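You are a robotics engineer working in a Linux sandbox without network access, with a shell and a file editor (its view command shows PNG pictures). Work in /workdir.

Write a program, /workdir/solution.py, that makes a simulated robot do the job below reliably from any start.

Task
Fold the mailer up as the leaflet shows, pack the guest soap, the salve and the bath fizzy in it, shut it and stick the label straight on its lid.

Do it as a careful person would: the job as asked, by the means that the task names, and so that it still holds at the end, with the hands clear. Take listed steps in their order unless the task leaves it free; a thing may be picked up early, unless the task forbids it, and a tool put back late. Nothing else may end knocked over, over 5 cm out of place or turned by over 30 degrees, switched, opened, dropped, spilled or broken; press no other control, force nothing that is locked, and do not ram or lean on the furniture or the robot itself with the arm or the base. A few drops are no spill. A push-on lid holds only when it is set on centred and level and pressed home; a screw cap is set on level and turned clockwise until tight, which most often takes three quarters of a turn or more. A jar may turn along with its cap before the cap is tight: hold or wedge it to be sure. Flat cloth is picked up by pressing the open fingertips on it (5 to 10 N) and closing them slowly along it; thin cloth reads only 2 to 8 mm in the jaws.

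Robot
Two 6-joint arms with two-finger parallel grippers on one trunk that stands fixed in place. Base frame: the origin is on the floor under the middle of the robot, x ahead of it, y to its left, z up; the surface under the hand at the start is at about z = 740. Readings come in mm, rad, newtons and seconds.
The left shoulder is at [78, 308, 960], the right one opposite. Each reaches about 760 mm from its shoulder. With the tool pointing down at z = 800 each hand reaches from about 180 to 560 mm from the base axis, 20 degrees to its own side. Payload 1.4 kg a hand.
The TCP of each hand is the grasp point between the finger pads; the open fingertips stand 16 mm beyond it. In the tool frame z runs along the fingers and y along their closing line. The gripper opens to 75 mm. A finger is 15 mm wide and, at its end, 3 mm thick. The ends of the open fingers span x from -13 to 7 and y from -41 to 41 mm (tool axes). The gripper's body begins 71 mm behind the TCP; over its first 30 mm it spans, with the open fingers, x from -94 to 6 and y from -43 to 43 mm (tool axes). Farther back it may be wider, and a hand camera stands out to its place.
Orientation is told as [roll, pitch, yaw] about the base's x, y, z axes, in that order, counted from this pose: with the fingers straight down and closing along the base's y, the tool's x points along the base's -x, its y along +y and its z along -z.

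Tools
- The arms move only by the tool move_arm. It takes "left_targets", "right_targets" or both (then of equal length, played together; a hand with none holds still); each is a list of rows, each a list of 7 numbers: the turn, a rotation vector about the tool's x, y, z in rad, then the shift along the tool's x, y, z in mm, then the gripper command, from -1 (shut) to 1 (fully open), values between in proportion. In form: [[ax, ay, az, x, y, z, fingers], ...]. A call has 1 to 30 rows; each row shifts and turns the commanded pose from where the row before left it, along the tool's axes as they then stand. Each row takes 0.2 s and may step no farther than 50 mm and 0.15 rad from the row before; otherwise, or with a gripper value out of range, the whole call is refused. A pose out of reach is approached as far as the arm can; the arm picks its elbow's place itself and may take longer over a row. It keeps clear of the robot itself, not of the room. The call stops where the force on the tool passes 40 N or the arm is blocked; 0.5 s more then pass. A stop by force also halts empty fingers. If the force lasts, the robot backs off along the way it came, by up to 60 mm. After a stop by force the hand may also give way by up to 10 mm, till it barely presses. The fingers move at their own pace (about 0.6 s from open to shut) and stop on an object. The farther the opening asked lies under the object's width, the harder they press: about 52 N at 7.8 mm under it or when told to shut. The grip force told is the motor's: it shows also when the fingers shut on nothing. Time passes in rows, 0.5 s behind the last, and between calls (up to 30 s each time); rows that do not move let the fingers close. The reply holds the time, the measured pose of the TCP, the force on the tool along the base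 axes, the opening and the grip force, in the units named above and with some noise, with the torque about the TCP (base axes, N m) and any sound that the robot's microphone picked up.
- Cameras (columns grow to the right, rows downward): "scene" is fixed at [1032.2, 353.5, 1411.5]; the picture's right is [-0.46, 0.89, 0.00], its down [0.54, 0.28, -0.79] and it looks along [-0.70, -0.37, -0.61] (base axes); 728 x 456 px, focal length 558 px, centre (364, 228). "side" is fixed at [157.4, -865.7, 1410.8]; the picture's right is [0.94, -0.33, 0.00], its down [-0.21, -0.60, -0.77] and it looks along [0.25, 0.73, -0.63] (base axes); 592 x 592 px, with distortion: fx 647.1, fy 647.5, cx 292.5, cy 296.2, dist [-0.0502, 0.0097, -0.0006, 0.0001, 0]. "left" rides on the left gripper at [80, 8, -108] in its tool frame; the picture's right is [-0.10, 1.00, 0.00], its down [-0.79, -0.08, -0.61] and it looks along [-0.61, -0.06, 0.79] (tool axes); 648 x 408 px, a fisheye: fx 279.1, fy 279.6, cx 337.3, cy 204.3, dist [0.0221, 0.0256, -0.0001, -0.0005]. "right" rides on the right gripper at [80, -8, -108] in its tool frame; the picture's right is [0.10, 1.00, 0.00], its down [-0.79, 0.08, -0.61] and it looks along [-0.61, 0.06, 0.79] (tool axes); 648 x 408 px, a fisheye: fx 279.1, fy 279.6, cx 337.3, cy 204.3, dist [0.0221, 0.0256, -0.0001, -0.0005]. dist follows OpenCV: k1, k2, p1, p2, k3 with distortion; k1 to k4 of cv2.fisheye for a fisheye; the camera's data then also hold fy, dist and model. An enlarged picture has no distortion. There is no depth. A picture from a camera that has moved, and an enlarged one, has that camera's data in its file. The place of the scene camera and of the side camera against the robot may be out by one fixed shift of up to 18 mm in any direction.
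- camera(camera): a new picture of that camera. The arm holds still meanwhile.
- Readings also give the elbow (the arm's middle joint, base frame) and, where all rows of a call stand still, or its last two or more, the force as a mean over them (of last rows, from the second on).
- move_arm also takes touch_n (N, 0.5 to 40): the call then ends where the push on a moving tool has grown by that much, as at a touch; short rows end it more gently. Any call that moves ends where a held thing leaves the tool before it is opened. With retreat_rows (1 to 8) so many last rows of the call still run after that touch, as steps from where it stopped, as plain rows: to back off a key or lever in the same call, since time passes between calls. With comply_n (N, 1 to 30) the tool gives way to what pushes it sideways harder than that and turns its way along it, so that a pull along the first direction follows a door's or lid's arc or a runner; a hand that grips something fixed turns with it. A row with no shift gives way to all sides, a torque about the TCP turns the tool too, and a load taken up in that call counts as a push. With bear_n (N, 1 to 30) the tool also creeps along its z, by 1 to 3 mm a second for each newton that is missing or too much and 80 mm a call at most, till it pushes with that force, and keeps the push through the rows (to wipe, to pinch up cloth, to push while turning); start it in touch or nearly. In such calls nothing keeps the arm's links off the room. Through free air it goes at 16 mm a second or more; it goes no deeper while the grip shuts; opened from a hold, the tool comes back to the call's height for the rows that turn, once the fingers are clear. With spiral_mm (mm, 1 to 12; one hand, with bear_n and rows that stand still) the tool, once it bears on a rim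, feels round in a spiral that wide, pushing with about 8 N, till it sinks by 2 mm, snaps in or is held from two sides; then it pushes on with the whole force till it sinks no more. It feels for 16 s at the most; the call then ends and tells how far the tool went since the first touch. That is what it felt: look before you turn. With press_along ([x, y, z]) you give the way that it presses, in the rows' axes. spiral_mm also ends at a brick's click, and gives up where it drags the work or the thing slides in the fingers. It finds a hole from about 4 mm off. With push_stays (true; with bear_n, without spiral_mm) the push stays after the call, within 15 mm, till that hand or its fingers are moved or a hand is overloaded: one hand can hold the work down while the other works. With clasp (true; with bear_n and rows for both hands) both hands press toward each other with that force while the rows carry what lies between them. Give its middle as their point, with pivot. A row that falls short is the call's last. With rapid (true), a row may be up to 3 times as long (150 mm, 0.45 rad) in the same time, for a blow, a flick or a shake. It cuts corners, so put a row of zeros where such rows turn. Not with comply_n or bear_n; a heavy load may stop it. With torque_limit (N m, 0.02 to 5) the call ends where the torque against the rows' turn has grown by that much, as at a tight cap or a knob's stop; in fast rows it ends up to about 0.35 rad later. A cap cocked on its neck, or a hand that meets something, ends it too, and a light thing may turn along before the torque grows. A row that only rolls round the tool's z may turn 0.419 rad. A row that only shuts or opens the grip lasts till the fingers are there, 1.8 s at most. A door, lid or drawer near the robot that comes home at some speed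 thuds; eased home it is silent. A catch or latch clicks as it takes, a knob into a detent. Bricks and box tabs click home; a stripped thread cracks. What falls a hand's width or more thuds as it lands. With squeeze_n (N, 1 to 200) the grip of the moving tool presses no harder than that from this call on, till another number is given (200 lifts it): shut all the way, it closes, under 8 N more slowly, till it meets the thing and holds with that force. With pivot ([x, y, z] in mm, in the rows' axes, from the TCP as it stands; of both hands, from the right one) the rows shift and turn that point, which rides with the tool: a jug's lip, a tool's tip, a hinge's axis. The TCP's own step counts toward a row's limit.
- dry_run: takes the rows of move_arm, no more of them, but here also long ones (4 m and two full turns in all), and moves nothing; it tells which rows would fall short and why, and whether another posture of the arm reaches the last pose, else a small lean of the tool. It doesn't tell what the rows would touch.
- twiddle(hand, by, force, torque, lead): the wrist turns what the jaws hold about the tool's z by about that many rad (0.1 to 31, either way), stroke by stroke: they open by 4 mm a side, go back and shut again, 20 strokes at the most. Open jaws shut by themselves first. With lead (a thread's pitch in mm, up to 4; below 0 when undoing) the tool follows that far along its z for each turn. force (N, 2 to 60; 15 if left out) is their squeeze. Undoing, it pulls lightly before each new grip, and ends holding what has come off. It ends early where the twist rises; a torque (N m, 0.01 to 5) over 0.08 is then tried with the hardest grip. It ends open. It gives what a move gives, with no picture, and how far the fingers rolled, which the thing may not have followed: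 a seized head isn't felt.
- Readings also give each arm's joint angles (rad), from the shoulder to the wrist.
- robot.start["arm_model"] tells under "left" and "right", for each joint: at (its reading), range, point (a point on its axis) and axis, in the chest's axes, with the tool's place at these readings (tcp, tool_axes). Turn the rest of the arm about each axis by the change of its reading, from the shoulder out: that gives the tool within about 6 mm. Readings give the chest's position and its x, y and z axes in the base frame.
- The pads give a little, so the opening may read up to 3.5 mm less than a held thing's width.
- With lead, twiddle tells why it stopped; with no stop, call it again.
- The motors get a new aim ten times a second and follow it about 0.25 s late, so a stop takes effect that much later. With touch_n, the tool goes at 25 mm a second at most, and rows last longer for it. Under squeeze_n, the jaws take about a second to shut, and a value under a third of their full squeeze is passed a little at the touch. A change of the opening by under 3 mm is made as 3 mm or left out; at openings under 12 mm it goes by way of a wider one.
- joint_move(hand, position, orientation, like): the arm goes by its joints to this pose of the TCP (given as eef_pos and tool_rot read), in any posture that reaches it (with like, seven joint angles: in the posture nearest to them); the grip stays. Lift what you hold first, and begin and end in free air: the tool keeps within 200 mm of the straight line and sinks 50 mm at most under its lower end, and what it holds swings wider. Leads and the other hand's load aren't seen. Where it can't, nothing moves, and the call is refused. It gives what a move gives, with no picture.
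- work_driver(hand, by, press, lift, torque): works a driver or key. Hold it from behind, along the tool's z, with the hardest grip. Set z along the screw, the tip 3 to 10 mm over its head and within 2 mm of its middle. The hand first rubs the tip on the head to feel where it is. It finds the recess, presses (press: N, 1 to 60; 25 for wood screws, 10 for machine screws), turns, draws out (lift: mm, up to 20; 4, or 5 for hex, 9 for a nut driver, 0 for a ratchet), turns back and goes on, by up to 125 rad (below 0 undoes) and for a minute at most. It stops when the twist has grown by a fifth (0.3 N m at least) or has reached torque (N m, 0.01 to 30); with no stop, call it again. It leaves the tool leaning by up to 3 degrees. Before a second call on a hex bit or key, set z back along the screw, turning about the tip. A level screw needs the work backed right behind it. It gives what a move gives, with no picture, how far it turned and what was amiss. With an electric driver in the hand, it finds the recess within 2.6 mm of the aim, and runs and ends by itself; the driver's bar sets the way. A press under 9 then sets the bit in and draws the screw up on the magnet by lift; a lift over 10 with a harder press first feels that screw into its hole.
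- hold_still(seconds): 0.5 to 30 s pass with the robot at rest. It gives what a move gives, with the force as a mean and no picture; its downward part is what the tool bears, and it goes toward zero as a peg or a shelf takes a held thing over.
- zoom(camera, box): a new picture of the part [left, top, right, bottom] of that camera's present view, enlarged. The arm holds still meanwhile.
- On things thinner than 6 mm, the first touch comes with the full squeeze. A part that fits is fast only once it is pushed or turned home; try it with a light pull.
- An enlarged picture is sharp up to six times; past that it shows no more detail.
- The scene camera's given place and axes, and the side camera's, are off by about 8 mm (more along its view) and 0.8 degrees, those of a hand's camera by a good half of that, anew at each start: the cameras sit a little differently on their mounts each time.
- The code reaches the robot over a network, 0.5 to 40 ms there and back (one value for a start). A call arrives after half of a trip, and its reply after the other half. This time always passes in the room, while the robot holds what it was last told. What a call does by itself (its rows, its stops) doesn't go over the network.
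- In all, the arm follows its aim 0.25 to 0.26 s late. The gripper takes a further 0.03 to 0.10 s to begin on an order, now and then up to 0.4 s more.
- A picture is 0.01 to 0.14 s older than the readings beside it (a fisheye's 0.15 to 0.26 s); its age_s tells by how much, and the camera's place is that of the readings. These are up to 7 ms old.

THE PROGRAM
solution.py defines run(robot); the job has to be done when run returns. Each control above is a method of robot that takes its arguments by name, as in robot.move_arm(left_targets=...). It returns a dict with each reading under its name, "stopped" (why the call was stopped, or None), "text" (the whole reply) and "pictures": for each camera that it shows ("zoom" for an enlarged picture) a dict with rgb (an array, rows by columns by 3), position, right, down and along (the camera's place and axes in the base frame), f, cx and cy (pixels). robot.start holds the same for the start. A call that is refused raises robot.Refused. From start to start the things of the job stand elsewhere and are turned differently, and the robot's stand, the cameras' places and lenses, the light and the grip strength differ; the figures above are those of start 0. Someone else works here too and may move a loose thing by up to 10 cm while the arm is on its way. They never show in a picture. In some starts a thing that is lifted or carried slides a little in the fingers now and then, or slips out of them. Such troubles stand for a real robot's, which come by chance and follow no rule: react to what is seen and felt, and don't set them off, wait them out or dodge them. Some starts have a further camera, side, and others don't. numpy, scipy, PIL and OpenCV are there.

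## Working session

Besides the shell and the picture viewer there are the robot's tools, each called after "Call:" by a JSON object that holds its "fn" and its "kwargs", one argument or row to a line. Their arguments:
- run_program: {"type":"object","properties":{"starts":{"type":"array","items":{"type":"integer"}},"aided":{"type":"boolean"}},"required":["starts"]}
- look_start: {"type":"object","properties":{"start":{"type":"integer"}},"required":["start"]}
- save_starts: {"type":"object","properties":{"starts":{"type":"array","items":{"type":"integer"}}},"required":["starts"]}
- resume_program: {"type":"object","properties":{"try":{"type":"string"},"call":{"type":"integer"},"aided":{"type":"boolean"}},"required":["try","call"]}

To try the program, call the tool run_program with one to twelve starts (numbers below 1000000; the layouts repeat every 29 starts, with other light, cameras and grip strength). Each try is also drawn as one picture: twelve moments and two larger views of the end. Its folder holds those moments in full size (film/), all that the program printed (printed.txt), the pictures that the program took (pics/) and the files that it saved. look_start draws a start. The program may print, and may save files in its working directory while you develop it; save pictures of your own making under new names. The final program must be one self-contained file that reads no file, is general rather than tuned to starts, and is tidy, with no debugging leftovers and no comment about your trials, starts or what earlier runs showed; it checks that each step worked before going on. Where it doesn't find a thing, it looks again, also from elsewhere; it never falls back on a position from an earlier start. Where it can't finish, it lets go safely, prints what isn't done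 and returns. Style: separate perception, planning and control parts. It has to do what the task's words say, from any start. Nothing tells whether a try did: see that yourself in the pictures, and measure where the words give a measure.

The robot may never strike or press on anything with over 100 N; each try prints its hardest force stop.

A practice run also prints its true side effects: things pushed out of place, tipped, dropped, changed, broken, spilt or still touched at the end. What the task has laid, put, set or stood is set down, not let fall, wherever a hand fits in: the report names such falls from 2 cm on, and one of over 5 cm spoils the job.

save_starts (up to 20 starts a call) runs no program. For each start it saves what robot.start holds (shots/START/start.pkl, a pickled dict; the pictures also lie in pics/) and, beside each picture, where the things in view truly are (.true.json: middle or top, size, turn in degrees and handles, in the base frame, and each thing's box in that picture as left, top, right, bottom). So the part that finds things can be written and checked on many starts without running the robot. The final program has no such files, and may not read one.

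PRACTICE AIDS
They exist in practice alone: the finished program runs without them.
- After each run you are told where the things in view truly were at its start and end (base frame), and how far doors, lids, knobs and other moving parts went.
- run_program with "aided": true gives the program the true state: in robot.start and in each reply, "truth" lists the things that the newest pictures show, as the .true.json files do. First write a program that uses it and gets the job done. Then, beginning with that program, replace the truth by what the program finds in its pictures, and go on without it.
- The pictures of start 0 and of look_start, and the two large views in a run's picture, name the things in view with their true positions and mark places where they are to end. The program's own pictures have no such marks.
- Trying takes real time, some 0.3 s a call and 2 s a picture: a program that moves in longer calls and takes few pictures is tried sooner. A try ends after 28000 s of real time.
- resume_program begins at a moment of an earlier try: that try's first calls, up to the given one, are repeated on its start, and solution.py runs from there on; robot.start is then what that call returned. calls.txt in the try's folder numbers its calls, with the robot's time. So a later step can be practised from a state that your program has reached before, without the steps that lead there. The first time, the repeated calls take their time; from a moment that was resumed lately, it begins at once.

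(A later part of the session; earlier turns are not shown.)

Call:
{"fn": "resume_program", "kwargs": {
  "try": "027_start3",
  "call": 88,
  "aided": true
}}

```text
start 3: the program ran to its end; ended at 223 s after 59 calls; force stops 0; side effects: none; picture: runs/032_start3/film.png
truly, at the start (base frame, mm): mailer middle [417.0, -44.0, 741.0], turned -102.0 degrees; guest soap middle [525.0, 282.0, 757.0], turned 115.0 degrees; mailer inside top [420.0, -45.0, 743.0], turned -102.0 degrees; salve middle [602.0, 278.0, 756.0], turned 107.0 degrees; bath fizzy middle [620.0, 357.0, 756.0], turned -68.0 degrees; label middle [502.0, -438.0, 815.0], turned -72.0 degrees; body wash bottle middle [249.0, 667.0, 1155.0], turned 3.0 degrees; body wash bottle middle [368.0, 668.0, 1155.0], turned -3.0 degrees; body lotion bottle middle [249.0, 666.0, 842.0], turned 0.0 degrees; body wash bottle middle [309.0, 713.0, 1155.0], turned -1.0 degrees; body lotion bottle middle [132.0, 661.0, 842.0], turned 1.0 degrees; body lotion bottle middle [367.0, 664.0, 842.0], turned 1.0 degrees; body lotion bottle middle [310.0, 706.0, 842.0], turned 7.0 degrees; body wash bottle middle [426.0, 713.0, 1155.0], turned 7.0 degrees; body wash bottle middle [485.0, 672.0, 1155.0], turned 0.0 degrees; body lotion bottle middle [74.0, 706.0, 842.0], turned 5.0 degrees
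truly, at the end (base frame, mm): mailer middle [380.0, -26.0, 741.0], turned -87.0 degrees; guest soap middle [525.0, 282.0, 757.0], turned 115.0 degrees; mailer inside top [384.0, -25.0, 743.0], turned -87.0 degrees; salve middle [602.0, 278.0, 756.0], turned 107.0 degrees; bath fizzy middle [620.0, 357.0, 756.0], turned -68.0 degrees; label middle [502.0, -438.0, 815.0], turned -72.0 degrees; mailer right inner wall middle [389.0, -217.0, 742.0], turned to -0.0 degrees (shut 90.0, open 0.0); mailer right front ear middle [302.0, -149.0, 742.0], turned to 0.0 degrees (shut 90.0, open 0.0); mailer right wall top middle [388.0, -185.0, 742.0], turned to -0.0 degrees (shut 90.0, open 0.0); mailer right lid wing middle [472.0, -129.0, 851.0], turned to 8.8 degrees (shut 90.0, open 0.0); mailer left inner wall middle [370.0, 166.0, 742.0], turned to -0.0 degrees (shut 90.0, open 0.0); mailer right outer wall middle [386.0, -153.0, 742.0], turned to 0.1 degrees (shut 90.0, open 0.0); mailer left wall top middle [372.0, 134.0, 742.0], turned to -0.0 degrees (shut 90.0, open 0.0); mailer left lid wing middle [464.0, 87.0, 850.0], turned to 0.2 degrees (shut 90.0, open 0.0); mailer right back ear middle [450.0, -142.0, 768.0], turned to -0.1 degrees (shut 90.0, open 0.0); mailer left front ear middle [290.0, 90.0, 742.0], turned to 0.0 degrees (shut 90.0, open 0.0)
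truly, parts that move: mailer right inner wall turns from 90 (shut) to 0 (open) degrees: -0 at the start, -0 to -0 on the way, -0 at the end; mailer right wall top turns from 90 (shut) to 0 (open) degrees: -0 at the start, -0 to -0 on the way, -0 at the end; mailer left inner wall turns from 90 (shut) to 0 (open) degrees: -0 at the start, -0 to -0 on the way, -0 at the end; mailer right outer wall turns from 90 (shut) to 0 (open) degrees: 0.1 at the start, 0.1 to 0.2 on the way, 0.1 at the end; mailer right front ear turns from 90 (shut) to 0 (open) degrees: 0 at the start, 0 to 0 on the way, 0 at the end; mailer left wall top turns from 90 (shut) to 0 (open) degrees: -0 at the start, -0 to -0 on the way, -0 at the end; mailer right back ear turns from 90 (shut) to 0 (open) degrees: 0 at the start, -0.1 to 0 on the way, -0.1 at the end; mailer left outer wall turns from 90 (shut) to 0 (open) degrees: 0.1 at the start, 0 to 0.3 on the way, 0.1 at the end
```

```bash
cd /workdir && ./last.sh 2 450
```

```text
runs/032_start3 09:58
[ 0.2  1.  -0.8] 94.5
[ 0.6 -0.4 -0.3] 95.2
[ 0.1 -0.5 -1.1] 97.0
[ 0.1 -0.5 -1.1] 97.7
lift t115 #99 L[-49.9 165.3   0.3] F[-5. -6. 28.] g0.0 R[126.5 173.9  28. ] F[-3.  9. -2.] g39.8 | rf=10 | box [335. -22. 742. -90.   0.]
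observe [335. -22. 741. -90.   0.]
heave t137 #107 L[-16.8 -26.    1.7] F[-5. -5. 28.] g0.0 R[106.4  54.4 117.8] F[-1.  3.  0.] g2.0 | rf=25 back=86 lid=1 | box [335. -22. 741. -90.   0.]
observe [371. -23. 741. -90.   0.]
work t149 #115 L[-333.3  -79.5  219.3] F[-1. -4. -2.] g0.0 R[286.3 -80.2 219.2] F[ 0.  1. -4.] g0.0 | rf=24 | box [371. -23. 741. -90.   0.]
CHECKPOINT work call 116
observe [371. -22. 742. -90.   0.]
heave t173 #125 L[-55.5 -91.6   0.5] F[ -4. -11.  27.] g0.0 R[107.5 -26.3  84.2] F[1. 1. 4.] g2.0 | front=2 lid=3 | box [372. -23. 743. -90.   2.]
back t184 #131 L[-332.9  -81.   219.6] F[-0. -2. -0.] g0.0 R[287.8 -79.7 219.6] F[2. 5. 2.] g0.0 | rf=9 | box [374. -22. 742. -90.   0.]
CHECKPOINT back call 132
observe [374. -22. 742. -90.   0.]
lift t200 #136 L[-58.3  16.5   3.7] F[-7. -5. 28.] g0.0 R[  61.9 -106.8   29.5] F[-4.  2. -1.] g40.3 | back=73 | box [380. -25. 741. -87.   0.]
front t212 #139 L[-58.1  16.8   3.8] F[-6. -5. 28.] g0.0 R[60.  -2.2 32.9] F[ 2. -3.  1.] g40.3 | back=73 | box [380. -25. 741. -87.   0.]
front t222 #145 L[-332.   -83.8  218.9] F[-0. -4. -3.] g0.0 R[289.  -83.7 216.9] F[ 0. -0. -3.] g0.0 | rf=9 | box [380. -26. 741. -87.   0.]
CHECKPOINT walls call 147
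```

```bash
cd /workdir && python3 - <<'E'
s=open('src/60_job.py').read()
s=s.replace('''        with self.pinned("left", (55, 20), -10, (40, -10)):
            self.do("right", lift_edge((60, -114.3), (0, -1), 0, 57.8, 35))
            self.mark("lift", "front")
''','''        with self.pinned("left", (-25, 20), -10, (45, -10)):
            self.do("right", lift_edge((35, -114.3), (0, -1), 0, 57.8, 35))
            self.mark("lift", "front")
        with self.pinned("left", (55, 20), -10, (40, -10)):
''')
open('src/60_job.py','w').write(s)
s=open('exp/dev.py').read()
s=s.replace("""        if n not in tangles(job):
            c=apply(job.box@fr[n],[*PANELS[n].outline.mean(0),0]); job.rig.look('scene',c+70*np.r_[np.eye(3),-np.eye(3)])""","""        for cam,rad in(('side',15),('scene',15),('side',40),('scene',40)):
          if n not in tangles(job) and cam in job.rig.fixed:
            c=apply(job.box@fr[n],[*PANELS[n].outline.mean(0),0]); job.rig.look(cam,c+rad*np.r_[np.eye(3),-np.eye(3)])""")
open('exp/dev.py','w').write(s)
E
cat > exp/e22.py <<'E'
Job.observe=true_observe; PEEK.update(('front','ear','raised','left','rolled','done'))
def run(robot):
    job=begin(robot); rig=job.rig; job.angles['back']=73; job.observe()
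    job.fold_front_wall(); job.rest(); job.mark('front','front'); job.observe(); checkpoint(job,'walls')
    if job.angles['front']<60: return
    job.fold_side('left'); job.observe(); checkpoint(job,'side')
E
python3 build.py exp/e22.py runs/032_start3/ck_back.pkl; python3 tmp/d2.py | head -9 | tail -3
```

```text
resume at call 132
lift t128 [369.6, -24.4, -89.3] front=16 back=76 lbe=-3 rbe=-3 rf=29 | 
front t143 [370.0, -24.9, -89.3] front=130 back=76 lfe=-4 lbe=-3 rfe=-3 rbe=-3 rf=29 | 
front t153 [370.1, -25.0, -89.3] front=76 back=76 lbe=-3 rfe=-3 rbe=-3 rf=29 | 
```

Call:
{"fn": "resume_program", "kwargs": {
  "try": "032_start3",
  "call": 132,
  "aided": true
}}

```text
start 3: the program ran to its end; ended at 218 s after 21 calls; force stops 0; side effects: none; picture: runs/033_start3/film.png
truly, at the start (base frame, mm): mailer middle [417.0, -44.0, 741.0], turned -102.0 degrees; guest soap middle [525.0, 282.0, 757.0], turned 115.0 degrees; mailer inside top [420.0, -45.0, 743.0], turned -102.0 degrees; salve middle [602.0, 278.0, 756.0], turned 107.0 degrees; bath fizzy middle [620.0, 357.0, 756.0], turned -68.0 degrees; label middle [502.0, -438.0, 815.0], turned -72.0 degrees; body wash bottle middle [249.0, 667.0, 1155.0], turned 3.0 degrees; body wash bottle middle [368.0, 668.0, 1155.0], turned -3.0 degrees; body lotion bottle middle [249.0, 666.0, 842.0], turned 0.0 degrees; body wash bottle middle [309.0, 713.0, 1155.0], turned -1.0 degrees; body lotion bottle middle [132.0, 661.0, 842.0], turned 1.0 degrees; body lotion bottle middle [367.0, 664.0, 842.0], turned 1.0 degrees; body lotion bottle middle [310.0, 706.0, 842.0], turned 7.0 degrees; body wash bottle middle [426.0, 713.0, 1155.0], turned 7.0 degrees; body wash bottle middle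 [485.0, 672.0, 1155.0], turned 0.0 degrees; body lotion bottle middle [74.0, 706.0, 842.0], turned 5.0 degrees
truly, at the end (base frame, mm): mailer middle [363.0, 25.0, 741.0], turned -89.0 degrees; guest soap middle [525.0, 282.0, 757.0], turned 115.0 degrees; mailer inside top [367.0, 25.0, 743.0], turned -89.0 degrees; salve middle [602.0, 278.0, 756.0], turned 107.0 degrees; bath fizzy middle [620.0, 357.0, 756.0], turned -68.0 degrees; label middle [502.0, -438.0, 815.0], turned -72.0 degrees; mailer left inner wall middle [361.0, 217.0, 742.0], turned to 0.0 degrees (shut 90.0, open 0.0); mailer right inner wall middle [365.0, -167.0, 742.0], turned to -0.0 degrees (shut 90.0, open 0.0); mailer left lid wing middle [456.0, 134.0, 849.0], turned to 0.2 degrees (shut 90.0, open 0.0); mailer left wall top middle [361.0, 185.0, 742.0], turned to 0.0 degrees (shut 90.0, open 0.0); mailer right wall top middle [365.0, -135.0, 742.0], turned to -0.0 degrees (shut 90.0, open 0.0); mailer left front ear middle [278.0, 144.0, 742.0], turned to 0.0 degrees (shut 90.0, open 0.0); mailer right lid wing middle [456.0, -82.0, 850.0], turned to 8.8 degrees (shut 90.0, open 0.0); mailer left outer wall middle [362.0, 153.0, 742.0], turned to 0.0 degrees (shut 90.0, open 0.0); mailer right front ear middle [280.0, -96.0, 742.0], turned to 0.0 degrees (shut 90.0, open 0.0); mailer left back ear middle [428.0, 146.0, 768.0], turned to -0.3 degrees (shut 90.0, open 0.0)
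truly, parts that move: mailer right inner wall turns from 90 (shut) to 0 (open) degrees: -0 at the start, -0 to -0 on the way, -0 at the end; mailer right wall top turns from 90 (shut) to 0 (open) degrees: -0 at the start, -0 to -0 on the way, -0 at the end; mailer left inner wall turns from 90 (shut) to 0 (open) degrees: -0 at the start, -0 to -0 on the way, 0 at the end; mailer right outer wall turns from 90 (shut) to 0 (open) degrees: 0.1 at the start, 0.1 to 0.2 on the way, 0.2 at the end; mailer right front ear turns from 90 (shut) to 0 (open) degrees: 0 at the start, 0 to 0 on the way, 0 at the end; mailer left wall top turns from 90 (shut) to 0 (open) degrees: -0 at the start, -0 to -0 on the way, 0 at the end; mailer right back ear turns from 90 (shut) to 0 (open) degrees: 0 at the start, -0.1 to 0 on the way, -0.1 at the end; mailer left outer wall turns from 90 (shut) to 0 (open) degrees: 0.1 at the start, 0 to 0.3 on the way, 0 at the end
```

```bash
cd /workdir && ./last.sh 3 400
```

```text
runs/033_start3 10:01
observe [374. -22. 742. -90.   0.]
   [135] right hand out of reach, approached as far as the arm can: row 15 (row 15: the arm would meet the other arm; short by 17.0 mm and 0.087 rad)
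   [136] right hand out of reach, approached as far as the arm can: row 1 (row 1: the arm would meet the other arm; short by 10.0 mm and 0.052 rad)
lift t195 #136 L[28.2 24.1  5.4] F[ 0.  0. 15.] g0.0 R[ 51.1 -99.   73.6] F[ 4. -3.  1.] g40.3 | back=74 rf=9 | box [374. -22. 741. -90.   0.]
   [137] left hand out of reach, approached as far as the arm can: row 1 (row 1: the arm would meet the other arm; short by 16.0 mm and 0.052 rad)
   [138] left hand out of reach, approached as far as the arm can: row 1 (row 1: the arm would meet the other arm; short by 35.0 mm and 0.035 rad)
   [139] left hand out of reach, approached as far as the arm can: row 1 (row 1: the arm would meet the other arm; short by 15.0 mm and 0.017 rad)
   [141] right hand out of reach, approached as far as the arm can: row 11 (row 11: the arm would meet the other arm; short by 3.0 mm and 0.0 rad)
front t207 #142 L[28.  24.   5.9] F[ 1.  1. 12.] g0.0 R[ 57.2 -66.6  36.9] F[-1. -1. -4.] g40.3 | back=74 rf=9 | box [374. -22. 741. -90.   0.]
   [144] right hand out of reach, approached as far as the arm can: row 1 (row 1: the arm would meet the other arm; short by 14.0 mm and 0.105 rad)
front t217 #151 L[-328.9  -91.2  246.9] F[-1. -5. -2.] g0.0 R[288.  -84.5 223.9] F[-1. -3. -3.] g0.0 | rf=9 | box [363.  25. 741. -89.   0.]
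observe [363.  25. 741. -89.   0.]
CHECKPOINT walls call 153
```

View /workdir/tmp/m.png

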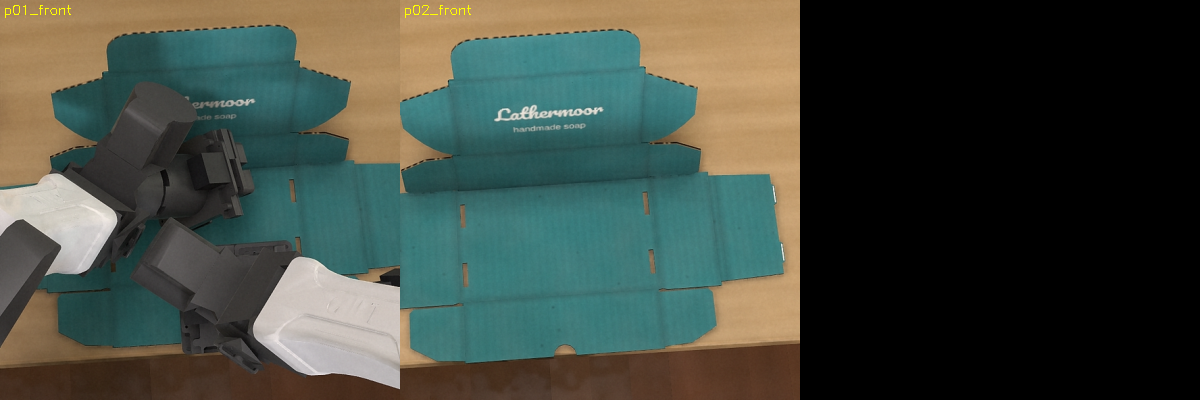

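```bash
cd /workdir && python3 - <<'E'
s=open('sim.py').read()
s=s.replace("    def angles(s):","""    def apart(s):
        if not hasattr(s,'gl'): s.gl=[[i for i in range(s.m.ngeom) if s.m.geom_contype[i]==c and 'fin0' not in s.m.geom(i).name] for c in(2,4)]; s.beam=s.m.geom('beam').id
        P=s.d.geom_xpos; rb=s.m.geom_rbound; out=[]
        for A,B in((s.gl[0],s.gl[1]),([g for g in s.gl[0]+s.gl[1] if 'upper' not in s.m.geom(g).name],[s.beam])):
            best=(60,'')
            for i,k in zip(*np.nonzero(np.linalg.norm(P[A][:,None]-P[B],axis=-1)-rb[A][:,None]-rb[B]<.06)):
                best=min(best,(round(1000*mujoco.mj_geomDistance(s.m,s.d,A[i],B[k],.06,None)),s.m.geom(A[i]).name+'~'+s.m.geom(B[k]).name))
            out.append(best)
        return out
    def angles(s):""")
s=s.replace("            if k%5==4:\n","""            if k%10==9:
                for (x,n),lim in zip(s.apart(),(NEAR,16)):
                    if x<lim: s.hits['LIMnear '+n]=min(s.hits.get('LIMnear '+n,99),x)
            if k%5==4:\n""").replace("class Refused","NEAR=30\nclass Refused").replace("for (x,n),lim","for (x,nm),lim").replace("'LIMnear '+n","'LIMnear '+nm")
open('sim.py','w').write(s)
E
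cat > tmp/a.py <<'E'
import sys; sys.path.insert(0,'/workdir')
from des import *
s=Sim(); cur={h:rest_pose(h) for h in HANDS}
for run in('033','027'):
  for h,c,r,f,t,st in pickle.load(open(f'runs/{run}_start3/rec.pkl','rb')):
    cur[h]=r
    job=pickle.load(open('runs/022_start3/ck_placed.pkl','rb')); out=[]
    for true in(0,1):
        for i,k in enumerate(HANDS):
            m=ArmModel(k,None); m.__dict__.update(job['models'][k]); s.d.qpos[8*i:8*i+6]=s.ik(k,m.true_pose(cur[k]) if true else cur[k])
        mujoco.mj_kinematics(s.m,s.d); out.append(min(s.apart()))
    if out[0][0]<60: print(run,h,st,out)
E
python3 tmp/a.py
```

```text
033 right out of reach [(13, 'Lj4~Rj5'), (18, 'Lj4~Rj5')]
033 right out of reach [(0, 'Lbody~Rfin1-'), (18, 'Lj4~Rj5')]
033 left out of reach [(13, 'Lj4~Rj5'), (18, 'Lj4~Rj5')]
033 left out of reach [(13, 'Lj4~Rj5'), (18, 'Lj4~Rj5')]
033 left out of reach [(13, 'Lj4~Rj5'), (18, 'Lj4~Rj5')]
033 right None [(36, 'Lj4~Rj5'), (40, 'Rbody~beam')]
033 right out of reach [(12, 'Lbody~Rbody'), (21, 'Lj4~Rj5')]
033 right out of reach [(0, 'Lbody~Rfin2-'), (0, 'Lbody~Rfin2+')]
027 right None [(7, 'Lbody~Rbody'), (3, 'Lbody~Rbody')]
027 left None [(19, 'Lj5~Rbody'), (21, 'Lj5~Rbody')]
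027 right None [(7, 'Lbody~Rbody'), (4, 'Lbody~Rbody')]
027 left None [(22, 'Lcam~beam'), (22, 'Lcam~beam')]
027 right None [(4, 'Lbody~Rbody'), (-1, 'Lbody~Rbody')]
027 left None [(13, 'Lbody~Rj5'), (10, 'Lbody~Rj5')]
027 right None [(9, 'Lbody~Rbody'), (4, 'Lbody~Rbody')]
027 left None [(53, 'Lbody~beam'), (49, 'Lbody~beam')]
027 left None [(0, 'Lbody~beam'), (0, 'Lfin1+~beam')]
027 right None [(0, 'Lbody~beam'), (0, 'Lfin1+~beam')]
027 right None [(0, 'Lbody~beam'), (0, 'Lfin1+~beam')]
027 right None [(0, 'Lbody~beam'), (0, 'Lfin1+~beam')]
027 right None [(0, 'Lbody~beam'), (0, 'Lfin1+~beam')]
027 right None [(0, 'Lbody~beam'), (0, 'Lfin1+~beam')]
027 right None [(28, 'Rbody~beam'), (25, 'Rbody~beam')]
027 right None [(12, 'Rbody~beam'), (0, 'Rfin3+~beam')]
027 right None [(4, 'Rbody~beam'), (0, 'Rbody~beam')]
027 right None [(0, 'Lfin1+~Rbody'), (12, 'Lbody~Rj5')]
027 right None [(10, 'Lbody~Rbody'), (8, 'Lbody~Rbody')]
027 left None [(7, 'Lbody~Rj5'), (13, 'Lbody~Rbody')]
```

```bash
cd /workdir && python3 - <<'E'
s=open('sim.py').read()
s=s.replace("best=min(best,(round(1000*mujoco.mj_geomDistance(s.m,s.d,A[i],B[k],.06,None)),","best=min(best,(round(1000*(mujoco.mj_geomDistance(s.m,s.d,A[i],B[k],.06,None) or .06)),").replace('NEAR=30','NEAR=27')
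open('sim.py','w').write(s)
s=open('des.py').read()
s=s.replace("m.geom_margin[m.geom_contype>1]=.03","m.geom_margin[m.geom_contype>1]=.045").replace("m.geom_contype>1]]=.03","m.geom_contype>1]]=.045")
s=s.replace("            if x<best[0]:\n                k=sorted((s.nm[a],s.nm[b]))\n","            k=sorted((s.nm[a],s.nm[b])); x-=15*(k[1][0] in 'LR')+10*(k[1]=='beam')\n            if x<best[0]:\n")
open('des.py','w').write(s)
E
cat > tmp/d1.py <<'E'
import sys; sys.path.insert(0,'/workdir')
from des import *
geos=[Geo(b,feeder=(b[0]+60,b[1]-310,-90),leaf=620) for b in[(370,-180,-90),(370,-90,-90),(370,10,-90)]]
ok=[('fin0',''),('fin1','table'),('fin1','bottom'),('Rfin','front')]
def pinp(spot,x,h='left'): return for_hand(h,pin_down(spot,x[0],x[1:3]))[-1].pose
A={'back':76,'right flap':10}
def make(x):
    return [({'left':(pinp((20,x[3]),x),0),'right':(w.pose,40)},A) for w in lift_edge((40,-114.3),(0,-1),0,57.8,35)[0:9:4]]
search(geos,make,[(-120,30),(0,55),(-35,20),(-20,35)],ok=ok,it=25,pop=6)
def make(x):
    return [({'left':(pinp((x[4],x[3]),x),0),'right':(w.pose,40)},A) for w in fold_front_wall()[1::2]]
search(geos,make,[(-120,30),(0,55),(-35,20),(10,35),(40,70)],ok=ok,it=25,pop=6)
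E
time python3 tmp/d1.py
```

```text
[-15.  42.  -9.  20.] 17.4 ('Lbody/Rbody', 2)
[-105.   37.  -34.   10.   49.] 20.4 ('joint', 0)
real	0m54.241s
user	0m51.986s
sys	0m0.243s
```

```bash
cd /workdir && python3 - <<'E'
s=open('tmp/d1.py').read()
s=s[:s.index('def make')]+'''def make(x):
    return [({'left':(pinp((25,x[3]),x),0),'right':(w.pose,40)},A) for w in lift_edge((35,-114.3),(0,-1),0,57.8,35)[0:9:8]+[w.but((12,0,0)) for w in fold_front_wall()[1::5]]]
search(geos,make,[(-130,-70),(25,55),(-35,0),(0,35)],ok=ok,it=20,pop=5)
search(geos,make,[(-40,20),(25,55),(-35,0),(0,35)],ok=ok,it=20,pop=5)
'''
open('tmp/d1.py','w').write(s)
E
python3 tmp/d1.py
```

```text
[-104.   45.  -34.   18.] 12.5 ('Lfin2/left back ear', 0)
[-40.  52.  -7.   0.] -0.5 ('Lcam/table', 0)
```

```bash
cd /workdir && python3 - <<'E'
s=open('src/60_job.py').read()
s=s.replace('(-25, 20), -10, (45, -10)','(25, 14), -104, (44, -33)').replace('''        with self.pinned("left", (55, 20), -10, (40, -10)):
''','')
open('src/60_job.py','w').write(s)
s=open('src/45_folds.py').read().replace('(60, -56.5 - radius, 0)','(72, -56.5 - radius, 0)'); open('src/45_folds.py','w').write(s)
E
python3 build.py exp/e22.py runs/032_start3/ck_back.pkl; python3 tmp/d2.py | head -16
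```

```text
resume at call 132
flat t39 [335.5, -24.0, -89.6]  | LIMnear Lbody~Rbody 0
lift t53 [335.6, -23.9, -89.6] rf=17 | 
heave t73 [335.7, -24.0, -89.6] back=85 lid=3 rf=25 | Rfin1/right flap 1.5
work t83 [368.6, -24.6, -89.6] back=44 lid=-3 rf=27 | 
heave t103 [369.2, -24.1, -89.3] back=132 lid=4 lbe=-5 rbe=-5 | 
back t113 [369.1, -23.9, -89.3] back=75 lbe=-3 rbe=-3 rf=29 | 
lift t127 [369.8, -24.4, -89.2] front=16 back=76 lbe=-3 rbe=-3 rf=29 | FORCE left 42, LIMnear Lcam~Rfin2+ 20, LIMnear Lbody~Rbody 23, LIMnear Lbody~Rfin2- 23
front t138 [370.0, -24.5, -89.1] front=98 back=76 lbe=-3 rbe=-3 rf=29 | Lbody/front 10.8
front t147 [370.0, -23.9, -89.0] front=57 back=76 lbe=-3 rbe=-3 rf=29 | Lbody/front 2.5
ear t164 [370.1, -23.7, -89.0] front=57 back=73 lbe=134 rbe=-3 rf=29 | 
ear t179 [370.2, -23.7, -88.9] front=61 back=76 lfe=136 lbe=79 rbe=-3 rf=29 | LIMnear Lcam~beam 15, LIMnear Lfin2+~Rbody 18
lift t191 [369.7, -26.1, -88.8] front=57 back=76 lfe=81 lbe=79 lo=11 rbe=-3 rf=29 | LIMnear Lfin2-~Rbody 22
raised t203 [367.6, -25.1, -87.7] front=57 back=75 lfe=91 lbe=90 lo=90 lt=9 li=11 rbe=-3 rf=29 | LIMnear Lj5~Rj5 16
left t205 [367.6, -25.3, -87.7] front=57 back=76 lfe=81 lbe=80 lo=53 lt=6 li=13 rbe=-3 rf=29 | 
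rolled t211 [369.0, -26.3, -88.3] front=61 back=70 lfe=90 lbe=90 lo=90 lt=25 li=113 rf=28 | FORCE left 44
done t213 [364.1, -23.4, -85.5] front=58 back=75 lfe=79 lbe=80 lo=56 lt=26 li=63 rf=28 | 
```

```bash
cd /workdir && python3 - <<'E'
s=open('tmp/d1.py').read()
s=s[:s.index('def make')]+'''def make(x):
    return [({'left':(pinp((x[4],x[3]),x),0),'right':(w.pose,40)},{**A,'front':a}) for w,a in zip(fold_front_wall()[3::4],(20,78,136))]
search(geos,make,[(-50,30),(0,55),(-35,20),(10,35),(40,75)],ok=ok,it=20,pop=5)
geos=[Geo(b,feeder=(b[0]+60,b[1]-380,-90),leaf=620) for b in[(370,-100,-90),(370,20,-90),(370,180,-90)]]
ok=[('fin0',''),('fin1','table'),('fin1','bottom'),('R','right'),('R','front'),('R','back'),('R','table')]
A={'back':76,'front':76,'right flap':10,'left outer':90,'left top':90,'left inner':90,'left front ear':90,'left back ear':90}
W=[fold_ear('back',76)[0][-1],fold_ear('front',76)[0][-1],raise_wing()[-1],roll_wing()[8],roll_wing()[-1]]
def make(x):
    return [({'left':(pinp((x[4],x[3]),x),0),'right':(w.pose,w.opening)},A) for w in W]
Geo.joint=0
search(geos,make,[(-50,30),(0,55),(-35,20),(-10,10),(10,60)],ok=ok,it=20,pop=5)
'''
open('tmp/d1.py','w').write(s)
s=open('des.py').read().replace("return min(best,(mg*1.5,'joint'))","return min(best,(mg*1.5,'joint')) if s.joint else best").replace("class Geo:\n","class Geo:\n    joint=1\n"); open('des.py','w').write(s)
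s=open('src/45_folds.py').read().replace('(12, 42), (92, 18)','(12, 42), (92, 8)').replace('holding_wing(74, 20)','holding_wing(74, 14)').replace('holding_wing(56, 22)','holding_wing(56, 18)'); open('src/45_folds.py','w').write(s)
E
python3 build.py; python3 tmp/d1.py
```

```text
[11. 44. -1. 18. 75.] 16.9 ('Lfin1/front', 2)
[-0. 34. -4.  6. 41.] 1.8 ('Lfin3/left top', 0)
```

```bash
cd /workdir && python3 - <<'E'
s=open('tmp/d1.py').read()
a=s.index('def make'); b=s.index('geos=[Geo(b,feeder=(b[0]+60,b[1]-380')
s=s[:a]+s[b:s.rindex('search(')]+'''
for x in([0,30,-4,6,41],[0,22,-4,0,50],[0,8,-4,0,66],[-90,22,-10,0,55],[-90,10,-10,0,68],[-90,35,-10,0,35],[-90,22,0,0,55],[180,22,0,0,55],[180,35,-10,0,40]):
    print(x,[(round(v),n) for p,a in make(x) for v,n in [min(g.clear(p,a,ok) for g in geos)]],margins('left',pin_down((x[4],x[3]),x[0],x[1:3])[1:],[(370,-60,-90),(370,180,-90)]))
'''
open('tmp/d1.py','w').write(s)
E
python3 tmp/d1.py
```

```text
[0, 30, -4, 6, 41] [(6, 'Lfin3/left top'), (-2, 'Lbody/Rfin2'), (6, 'Lfin3/left top'), (6, 'Lfin3/left top'), (6, 'Lfin3/left top')] 
[0, 22, -4, 0, 50] [(8, 'Lfin2/left inner'), (-6, 'Lbody/Rfin2'), (0, 'Lj4/Rj5'), (8, 'Lfin2/left inner'), (8, 'Lfin2/left inner')] 
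[0, 8, -4, 0, 66] [(7, 'Lfin2/left inner'), (-12, 'Lj5/Rj5'), (-28, 'Lj4/Rj5'), (7, 'Lfin2/left inner'), (-2, 'Lj5/Rj5')] 
[-90, 22, -10, 0, 55] [(-10, 'Lfin2/left top'), (-10, 'Lfin2/left top'), (-10, 'Lfin2/left top'), (-10, 'Lfin2/left top'), (-10, 'Lfin2/left top')] 
[-90, 10, -10, 0, 68] [(-7, 'Lfin2/left top'), (-7, 'Lfin2/left top'), (-7, 'Lfin2/left top'), (-7, 'Lfin2/left top'), (-7, 'Lfin2/left top')] 
[-90, 35, -10, 0, 35] [(-10, 'Lfin3/left inner'), (-10, 'Lfin3/left inner'), (-10, 'Lfin3/left inner'), (-10, 'Lfin3/left inner'), (-10, 'Lfin3/left inner')] 
[-90, 22, 0, 0, 55] [(-19, 'Lj5/tuck'), (-19, 'Lj5/tuck'), (-19, 'Lj5/tuck'), (-19, 'Lj5/tuck'), (-19, 'Lj5/tuck')] 
[180, 22, 0, 0, 55] [(-32, 'Lfin1/left inner'), (-32, 'Lfin1/left inner'), (-32, 'Lfin1/left inner'), (-32, 'Lfin1/left inner'), (-32, 'Lfin1/left inner')] !!margin -7 wp0 (370, -60, -90) [ 33.  39. 113.  16.  72. 125.]
[180, 35, -10, 0, 40] [(-24, 'Lfin2/left outer'), (-24, 'Lfin2/left outer'), (-24, 'Lfin2/left outer'), (-24, 'Lfin2/left outer'), (-24, 'Lfin2/left outer')] !!margin -11 wp0 (370, -60, -90) [ 33.  39. 128. -16.  67. 129.]
```

```bash
cd /workdir && python3 - <<'E'
s=open('src/60_job.py').read()
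s=s.replace('(25, 14), -104, (44, -33)','(20, 20), -15, (42, -9)').replace('''            self.do("right", fold_front_wall())''','''        with self.pinned("left", (70, 18), 10, (43, -2)):
            self.do("right", fold_front_wall())''')
s=s.replace('''    def fold_side(self, hand):
        with self.pinned(OTHER[hand], (45, 0), -10, (30, -10)):''','''    def fold_ears(self, hand):
        with self.pinned(OTHER[hand], (140, 0), -10, (25, -5)):''').replace('''            self.do(hand, lift_edge((218.5''','''        self.rest()

    def fold_side(self, hand):
        with self.pinned(OTHER[hand], (37, 4), 0, (31, -4)):
            self.do(hand, lift_edge((218.5''')
open('src/60_job.py','w').write(s)
E
cat > tmp/d2.py <<'E'
import sys; sys.path.insert(0,'/workdir')
from des import *
job=scene((370,-25,-90),(538,-426,-72),740,angles={'back':74,'right flap':9})
job.fold_front_wall(); job.rest(); job.mark('front','front')
for h in HANDS: job.fold_ears(h)
for h in HANDS: job.observe(); job.fold_side(h)
E
sed -i "s/    job.fold_side('left')/    job.fold_ears('left'); job.fold_ears('right'); job.observe(); checkpoint(job,'ears'); job.fold_side('left')/" exp/e22.py
python3 build.py exp/e22.py runs/032_start3/ck_back.pkl; python3 tmp/d2.py
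```

```text
resume at call 132
lift t15 [370.5, -25.5, -90.0] front=16 back=72 rf=8 | 
front t30 [371.0, -25.9, -89.9] front=130 back=72 lfe=-3 rfe=-3 rf=8 | 
front t40 [371.2, -26.0, -89.9] front=76 back=72 lfe=-3 rfe=-3 rf=8 | 
ear t57 [371.7, -25.7, -90.0] front=75 back=70 lfe=-3 lbe=133 rfe=-3 rf=8 | 
ear t72 [372.5, -25.5, -90.2] front=76 back=73 lfe=137 lbe=79 rfe=-3 rf=8 | 
ear t97 [372.6, -25.8, -90.4] front=75 back=69 lfe=82 lbe=79 rbe=134 rf=8 | 
ear t113 [372.7, -26.1, -90.5] front=78 back=71 lfe=82 lbe=79 rfe=138 rbe=80 rf=8 | 
lift t134 [372.8, -26.4, -90.5] front=75 back=72 lfe=82 lbe=79 lo=11 rfe=83 rbe=80 rf=8 | 
raised t145 [371.1, -25.5, -89.5] front=75 back=71 lfe=90 lbe=90 lo=90 lt=7 li=3 rfe=82 rbe=80 rf=8 | 
left t147 [371.2, -25.5, -89.5] front=75 back=72 lfe=83 lbe=80 lo=52 lt=9 li=11 rfe=82 rbe=80 rf=8 | 
rolled t153 [371.0, -26.4, -89.6] front=74 back=73 lfe=90 lbe=90 lo=90 lt=45 li=111 rfe=82 rbe=80 rf=7 | 
done t155 [370.3, -25.6, -89.2] front=75 back=72 lfe=82 lbe=79 lo=56 lt=31 li=63 rfe=82 rbe=80 rf=7 | 
lift t173 [368.5, -29.3, -89.7] front=75 back=72 lfe=82 lbe=75 lo=49 lt=24 li=55 rfe=82 rbe=79 ro=10 rf=6 | Lfin3/left inner 1.3, Lbody/left inner 3.5
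raised t184 [365.6, -36.5, -91.4] front=74 back=70 lfe=82 lbe=75 lo=50 lt=23 li=55 rfe=97 rbe=95 ro=92 rt=8 rf=6 | Lbody/left inner 2.9, Rfin1/right inner 8.2
left t187 [367.5, -34.7, -89.9] front=75 back=72 lfe=82 lbe=75 lo=47 lt=24 li=56 rfe=83 rbe=80 ro=52 rt=6 ri=8 rf=6 | Lbody/left inner 0.3, Rfin1/right inner 5.7
rolled t193 [365.4, -32.1, -91.1] front=76 back=73 lfe=82 lbe=75 lo=49 lt=23 li=55 rfe=90 rbe=90 ro=90 rt=49 ri=110 rf=6 | Lbody/left inner 2.4, FORCE right 38
done t195 [361.5, -36.3, -93.5] front=75 back=72 lfe=82 lbe=75 lo=46 lt=24 li=55 rfe=82 rbe=79 ro=52 rt=31 ri=61 rf=6 | Lbody/left inner 1.8
```

Call:
{"fn": "resume_program", "kwargs": {
  "try": "032_start3",
  "call": 132,
  "aided": true
}}

```text
start 3: the program ran to its end; ended at 230 s after 25 calls; force stops 0; side effects: none; picture: runs/034_start3/film.png
truly, at the start (base frame, mm): mailer middle [417.0, -44.0, 741.0], turned -102.0 degrees; guest soap middle [525.0, 282.0, 757.0], turned 115.0 degrees; mailer inside top [420.0, -45.0, 743.0], turned -102.0 degrees; salve middle [602.0, 278.0, 756.0], turned 107.0 degrees; bath fizzy middle [620.0, 357.0, 756.0], turned -68.0 degrees; label middle [502.0, -438.0, 815.0], turned -72.0 degrees; body wash bottle middle [249.0, 667.0, 1155.0], turned 3.0 degrees; body wash bottle middle [368.0, 668.0, 1155.0], turned -3.0 degrees; body lotion bottle middle [249.0, 666.0, 842.0], turned 0.0 degrees; body wash bottle middle [309.0, 713.0, 1155.0], turned -1.0 degrees; body lotion bottle middle [132.0, 661.0, 842.0], turned 1.0 degrees; body lotion bottle middle [367.0, 664.0, 842.0], turned 1.0 degrees; body lotion bottle middle [310.0, 706.0, 842.0], turned 7.0 degrees; body wash bottle middle [426.0, 713.0, 1155.0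], turned 7.0 degrees; body wash bottle middle [485.0, 672.0, 1155.0], turned 0.0 degrees; body lotion bottle middle [74.0, 706.0, 842.0], turned 5.0 degrees
truly, at the end (base frame, mm): mailer middle [380.0, -26.0, 741.0], turned -88.0 degrees; guest soap middle [525.0, 282.0, 757.0], turned 115.0 degrees; mailer inside top [384.0, -26.0, 743.0], turned -88.0 degrees; salve middle [602.0, 278.0, 756.0], turned 107.0 degrees; bath fizzy middle [620.0, 357.0, 756.0], turned -68.0 degrees; label middle [502.0, -438.0, 815.0], turned -72.0 degrees; mailer right inner wall middle [388.0, -218.0, 742.0], turned to -0.0 degrees (shut 90.0, open 0.0); mailer right wall top middle [386.0, -186.0, 742.0], turned to -0.0 degrees (shut 90.0, open 0.0); mailer right front ear middle [301.0, -149.0, 742.0], turned to 0.0 degrees (shut 90.0, open 0.0); mailer right lid wing middle [472.0, -131.0, 851.0], turned to 8.8 degrees (shut 90.0, open 0.0); mailer left inner wall middle [372.0, 165.0, 742.0], turned to -0.0 degrees (shut 90.0, open 0.0); mailer right outer wall middle [385.0, -154.0, 742.0], turned to 0.0 degrees (shut 90.0, open 0.0); mailer left wall top middle [374.0, 133.0, 742.0], turned to -0.0 degrees (shut 90.0, open 0.0); mailer right back ear middle [449.0, -143.0, 768.0], turned to -0.1 degrees (shut 90.0, open 0.0); mailer left lid wing middle [466.0, 85.0, 850.0], turned to 0.2 degrees (shut 90.0, open 0.0); mailer left front ear middle [291.0, 90.0, 742.0], turned to 0.0 degrees (shut 90.0, open 0.0)
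truly, parts that move: mailer right inner wall turns from 90 (shut) to 0 (open) degrees: -0 at the start, -0 to -0 on the way, -0 at the end; mailer right lid wing turns from 90 (shut) to 0 (open) degrees: 8.8 at the start, 8.8 to 8.8 on the way, 8.8 at the end; mailer right wall top turns from 90 (shut) to 0 (open) degrees: -0 at the start, -0 to -0 on the way, -0 at the end; mailer right front ear turns from 90 (shut) to 0 (open) degrees: 0 at the start, 0 to 0 on the way, 0 at the end; mailer left inner wall turns from 90 (shut) to 0 (open) degrees: -0 at the start, -0 to -0 on the way, -0 at the end; mailer right outer wall turns from 90 (shut) to 0 (open) degrees: 0.2 at the start, 0 to 0.2 on the way, 0 at the end; mailer left wall top turns from 90 (shut) to 0 (open) degrees: -0 at the start, -0 to -0 on the way, -0 at the end; mailer right back ear turns from 90 (shut) to 0 (open) degrees: -0.1 at the start, -0.1 to -0.1 on the way, -0.1 at the end
```

```bash
cd /workdir && ./last.sh 4 330
```

```text
runs/034_start3 10:07
observe [374. -22. 742. -90.   0.]
lift t200 #136 L[-23.   18.2   4.5] F[-9. -2. 28.] g0.0 R[  36.5 -106.8   29.4] F[-3.  2. -1.] g40.3 | back=73 | box [380. -25. 741. -88.   0.]
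front t218 #146 L[-74.4  11.5   3.2] F[-7. -4. 29.] g0.0 R[71.7 -2.1 32.5] F[-1. -1.  1.] g40.3 | back=73 | box [380. -25. 741. -88.   0.]
front t228 #155 L[-333.   -83.2  219.2] F[ 0. -5. -3.] g0.0 R[287.  -83.7 219.6] F[ 0. -4. -1.] g0.0 | rf=9 | box [380. -26. 741. -88.   0.]
observe [380. -26. 741. -88.   0.]
CHECKPOINT walls call 157
```

View /workdir/tmp/m.png

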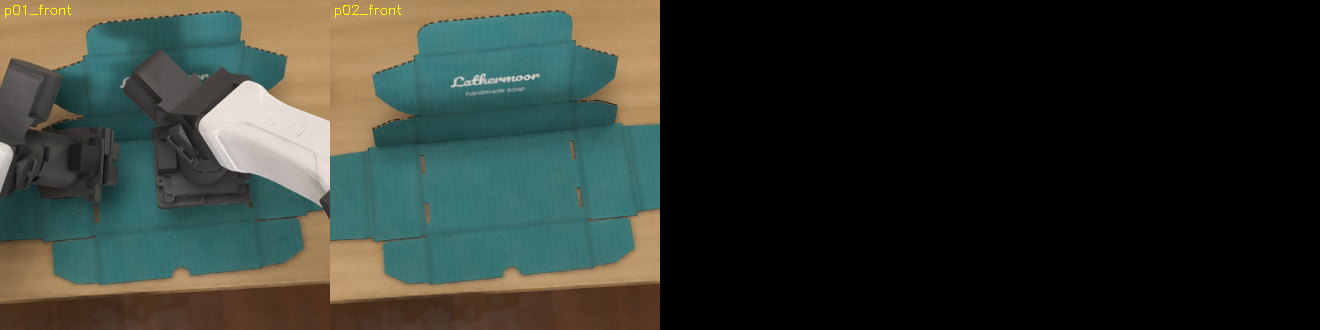

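```bash
cd /workdir && cat > exp/e21.py <<'E'
Job.observe=true_observe
def run(robot):
    job=begin(robot); rig=job.rig; job.observe()
    job.do('left',pin_down((20, 20), -15, (42, -9)),80)
    def est(h):
        q=joint_angles(h,rig.read(h)); t,P,D=arm_chain(q); tau=(joint_angles(h,rig.command[h])-q)*JOINT_STIFFNESS
        W=1/(np.radians([.2,.25,.2,.35,.25,.4])*JOINT_STIFFNESS)
        return ((np.linalg.lstsq(np.cross(D,t[:3,3]-P)/1000*W[:,None],tau*W,rcond=None)[0]*(1,SIDE[h],1))@job.box[:3,:3]).round()
    def rep(tag):
        p=inverse(job.box)@rig.tip('right'); q=apply(p,(0,np.sign(p[:3,1]@out)*20,0)); T=tangles(job)
        say(f"{tag} {q} {(rig.force('right')@job.box[:3,:3]).round()} {est('right')} {T.get('front')} L",apply(inverse(job.box),rig.tip('left')[:3,3]),est('left'),tbox(job))
    out=FORWARD
    for thrust,lean,press,A in((8,11,5,(6,12,18)),(12,11,5,(6,12,18))):
        touch=Waypoint((35,-114.3,.5),0,(0,-lean),FORK,finger=out); b=touch.but(4*out)
        job.do('right',[b.but((0,0,50)),b.but((0,0,5)),b.but(force=press*DOWN)]); close(job,'a','right',(35,-112,3),15); rep('down')
        for f in(.4,.7,1): job.go('right',[touch.but(force=-thrust*f*out+press*DOWN)]); rep(f'push{f*thrust:.0f}')
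        close(job,'b','right',(35,-112,3),15)
        def up(a):
            al=cosd(a)*out-sind(a)*DOWN; return touch.but(57.8*(al-out),force=-thrust*al)
        for a in (0,)+A:
            job.go('right',[up(a)]); rep(f' up{a}')
        job.go('right',[job.last['right'].but(force=np.zeros(3)),b.but((0,-8,15))]); say('->',tangles(job).get('front')); job.observe()
E
python3 build.py exp/e21.py runs/032_start3/ck_back.pkl
```

```text
resume at call 132
```

Call:
{"fn": "resume_program", "kwargs": {
  "try": "032_start3",
  "call": 132,
  "aided": true
}}

```text
start 3: the program ran to its end; ended at 212 s after 26 calls; force stops 0; side effects: wj mailer is still touched; picture: runs/035_start3/film.png
truly, at the start (base frame, mm): mailer middle [417.0, -44.0, 741.0], turned -102.0 degrees; guest soap middle [525.0, 282.0, 757.0], turned 115.0 degrees; mailer inside top [420.0, -45.0, 743.0], turned -102.0 degrees; salve middle [602.0, 278.0, 756.0], turned 107.0 degrees; bath fizzy middle [620.0, 357.0, 756.0], turned -68.0 degrees; label middle [502.0, -438.0, 815.0], turned -72.0 degrees; body wash bottle middle [249.0, 667.0, 1155.0], turned 3.0 degrees; body wash bottle middle [368.0, 668.0, 1155.0], turned -3.0 degrees; body lotion bottle middle [249.0, 666.0, 842.0], turned 0.0 degrees; body wash bottle middle [309.0, 713.0, 1155.0], turned -1.0 degrees; body lotion bottle middle [132.0, 661.0, 842.0], turned 1.0 degrees; body lotion bottle middle [367.0, 664.0, 842.0], turned 1.0 degrees; body lotion bottle middle [310.0, 706.0, 842.0], turned 7.0 degrees; body wash bottle middle [426.0, 713.0, 1155.0], turned 7.0 degrees; body wash bottle middle [485.0, 672.0, 1155.0], turned 0.0 degrees; body lotion bottle middle [74.0, 706.0, 842.0],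 turned 5.0 degrees
truly, at the end (base frame, mm): mailer middle [384.0, -27.0, 741.0], turned -87.0 degrees; guest soap middle [525.0, 282.0, 757.0], turned 115.0 degrees; mailer inside top [388.0, -27.0, 743.0], turned -87.0 degrees; salve middle [602.0, 278.0, 756.0], turned 107.0 degrees; bath fizzy middle [620.0, 357.0, 756.0], turned -68.0 degrees; label middle [502.0, -438.0, 815.0], turned -72.0 degrees; mailer front wall middle [299.0, -32.0, 741.0], turned to 0.0 degrees (shut 90.0, open 0.0); mailer back wall middle [449.0, -23.0, 769.0], turned to 72.3 degrees (shut 90.0, open 0.0); mailer left outer wall middle [376.0, 100.0, 742.0], turned to 0.1 degrees (shut 90.0, open 0.0); mailer left back ear middle [442.0, 97.0, 768.0], turned to -0.3 degrees (shut 90.0, open 0.0); mailer right front ear middle [307.0, -151.0, 742.0], turned to 0.0 degrees (shut 90.0, open 0.0); mailer left wall top middle [374.0, 133.0, 742.0], turned to -0.0 degrees (shut 90.0, open 0.0); mailer lid middle [474.0, -21.0, 849.0], turned to 0.1 degrees (shut 90.0, open 0.0); mailer left front ear middle [293.0, 88.0, 742.0], turned to 0.0 degrees (shut 90.0, open 0.0); mailer left lid wing middle [468.0, 87.0, 850.0], turned to 0.2 degrees (shut 90.0, open 0.0); mailer left inner wall middle [372.0, 165.0, 742.0], turned to -0.0 degrees (shut 90.0, open 0.0)
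truly, parts that move: mailer right inner wall turns from 90 (shut) to 0 (open) degrees: -0 at the start, -0 to -0 on the way, -0 at the end; mailer right lid wing turns from 90 (shut) to 0 (open) degrees: 8.8 at the start, 8.8 to 8.8 on the way, 8.8 at the end; mailer right wall top turns from 90 (shut) to 0 (open) degrees: -0 at the start, -0 to -0 on the way, -0 at the end; mailer right front ear turns from 90 (shut) to 0 (open) degrees: 0 at the start, 0 to 0 on the way, 0 at the end; mailer left inner wall turns from 90 (shut) to 0 (open) degrees: -0 at the start, -0 to -0 on the way, -0 at the end; mailer right outer wall turns from 90 (shut) to 0 (open) degrees: 0.2 at the start, 0 to 0.2 on the way, 0 at the end; mailer left wall top turns from 90 (shut) to 0 (open) degrees: -0 at the start, -0 to -0 on the way, -0 at the end; mailer right back ear turns from 90 (shut) to 0 (open) degrees: -0.1 at the start, -0.1 to -0.1 on the way, -0.1 at the end
```

```bash
cd /workdir && ./last.sh 4 280
```

```text
runs/035_start3 10:08
observe [374. -22. 742. -90.   0.]
down [  36.  -121.4   -0.2] [-0. -1.  2.] [ 0.  1. -2.] 0.0 L [-25.8  13.6   1.7] [  2.   2. -21.] [374. -23. 741. -90.   0.]
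push3 [  36.2 -119.8   -0.3] [ 1. -5.  5.] [-0.  5. -5.] 0.0 L [-25.7  13.7   1.8] [  2.   2. -22.] [374. -23. 741. -90.   0.]
push6 [  36.2 -118.8    0. ] [ 1. -5.  4.] [-0.  8. -5.] 0.0 L [-25.6  13.8   1.8] [  2.   2. -21.] [374. -23. 741. -90.   0.]
push8 [  36.2 -110.6    0.9] [ 4. -5.  1.] [-0.  7. -4.] 0.2 L [-25.2  14.4   2.2] [  2.   2. -21.] [375. -23. 741. -90.   0.]
 up0 [  37.  -108.6    1.3] [-0. -2. -3.] [-1.  6.  1.] 0.1 L [-24.5  15.9   2.9] [  2.   1. -21.] [377. -24. 741. -89.   0.]
 up6 [  34.8 -100.1    8.8] [-1.  0. -3.] [-1.  1.  2.] 1.3 L [-24.4  15.9   2.9] [  1.   1. -21.] [377. -24. 741. -89.   0.]
 up12 [ 32.8 -96.5  14.3] [-0. -0. -3.] [ 0. -1.  5.] 1.3 L [-24.4  15.9   2.9] [  1.   1. -21.] [377. -24. 741. -89.   0.]
 up18 [ 33.4 -95.5  20.4] [-2.  0. -4.] [ 0. -1.  3.] 1.3 L [-24.4  15.9   2.9] [  1.   1. -21.] [377. -24. 741. -89.   0.]
-> 1.3
observe [377. -24. 741. -89.   0.]
down [  35.8 -120.1   -0.2] [-4.  2.  4.] [-0.  0. -3.] 1.3 L [-26.   13.4   3. ] [  2.   1. -21.] [377. -24. 741. -89.   0.]
push5 [  35.1 -112.6    0.2] [ 3. -5.  1.] [-0.  3. -2.] 1.1 L [-26.   13.4   3. ] [  1.   1. -21.] [377. -24. 741. -89.   0.]
push8 [  36.3 -110.2    1. ] [-1. -2. -0.] [-1.  7. -4.] 1.2 L [-25.6  14.7   3.5] [  1.   1. -21.] [379. -25. 741. -89.   0.]
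push12 [  38.7 -105.9    1.6] [ 1. -5. -1.] [-1.  8. -2.] 0.3 L [-24.8  16.8   4.3] [ -0.  -0. -20.] [382. -26. 741. -87.   0.]
 up0 [ 33.8 -91.1   6.8] [-0.  0. -3.] [-1.  4. -3.] -0.0 L [-24.3  18.2   4.9] [ -1.  -1. -20.] [384. -27. 741. -87.   0.]
 up6 [ 30.8 -87.1  12.1] [-3.  1. -3.] [ 0. -1.  3.] 0.0 L [-24.3  18.2   4.9] [ -1.  -1. -20.] [384. -27. 741. -87.   0.]
 up12 [ 31.4 -86.9  16.8] [-0. -0. -3.] [ 0. -1.  3.] 0.0 L [-24.2  18.2   4.9] [ -1.  -1. -20.] [384. -27. 741. -87.   0.]
 up18 [ 32.9 -85.5  22.7] [-0. -0. -3.] [-0. -1.  3.] 0.0 L [-24.2  18.2   4.9] [ -1.  -1. -20.] [384. -27. 741. -87.   0.]
-> 0.0
observe [384. -27. 741. -87.   0.]
```

```bash
cd /workdir && cat >> exp/dev.py <<'E'
def est(job,h):
    rig=job.rig; q=joint_angles(h,rig.read(h)); t,P,D=arm_chain(q); tau=(joint_angles(h,rig.command[h])-q)*JOINT_STIFFNESS
    W=1/(np.radians([.2,.25,.2,.35,.25,.4])*JOINT_STIFFNESS)
    return ((np.linalg.lstsq(np.cross(D,t[:3,3]-P)/1000*W[:,None],tau*W,rcond=None)[0]*(1,SIDE[h],1))@job.box[:3,:3]).round()
def tipat(job,h): return apply(inverse(job.box),job.rig.tip(h)[:3,3])
E
cat > exp/e23.py <<'E'
Job.observe=true_observe
def run(robot):
    job=begin(robot); rig=job.rig; job.observe()
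    for hd,lean in((-15,(42,-9)),(-45,(0,0)),(-90,(25,0))):
        st=pin_down((20, -20), hd,lean,30); job.do('left',st[:2],80)
        for F in(0,4,10,20,28):
            job.go('left',[st[-1].but(force=F*DOWN)])
            say(lean,F,st[-1].pose[:3,3],tipat(job,'left'),est(job,'left'),(rig.force('left')@job.box[:3,:3]).round())
            if F: close(job,f'f{F}','left',tipat(job,'left'),10)
        job.withdraw('left',(0,0,6),(0,0,30))
E
python3 build.py exp/e23.py runs/032_start3/ck_back.pkl
```

```text
resume at call 132
```

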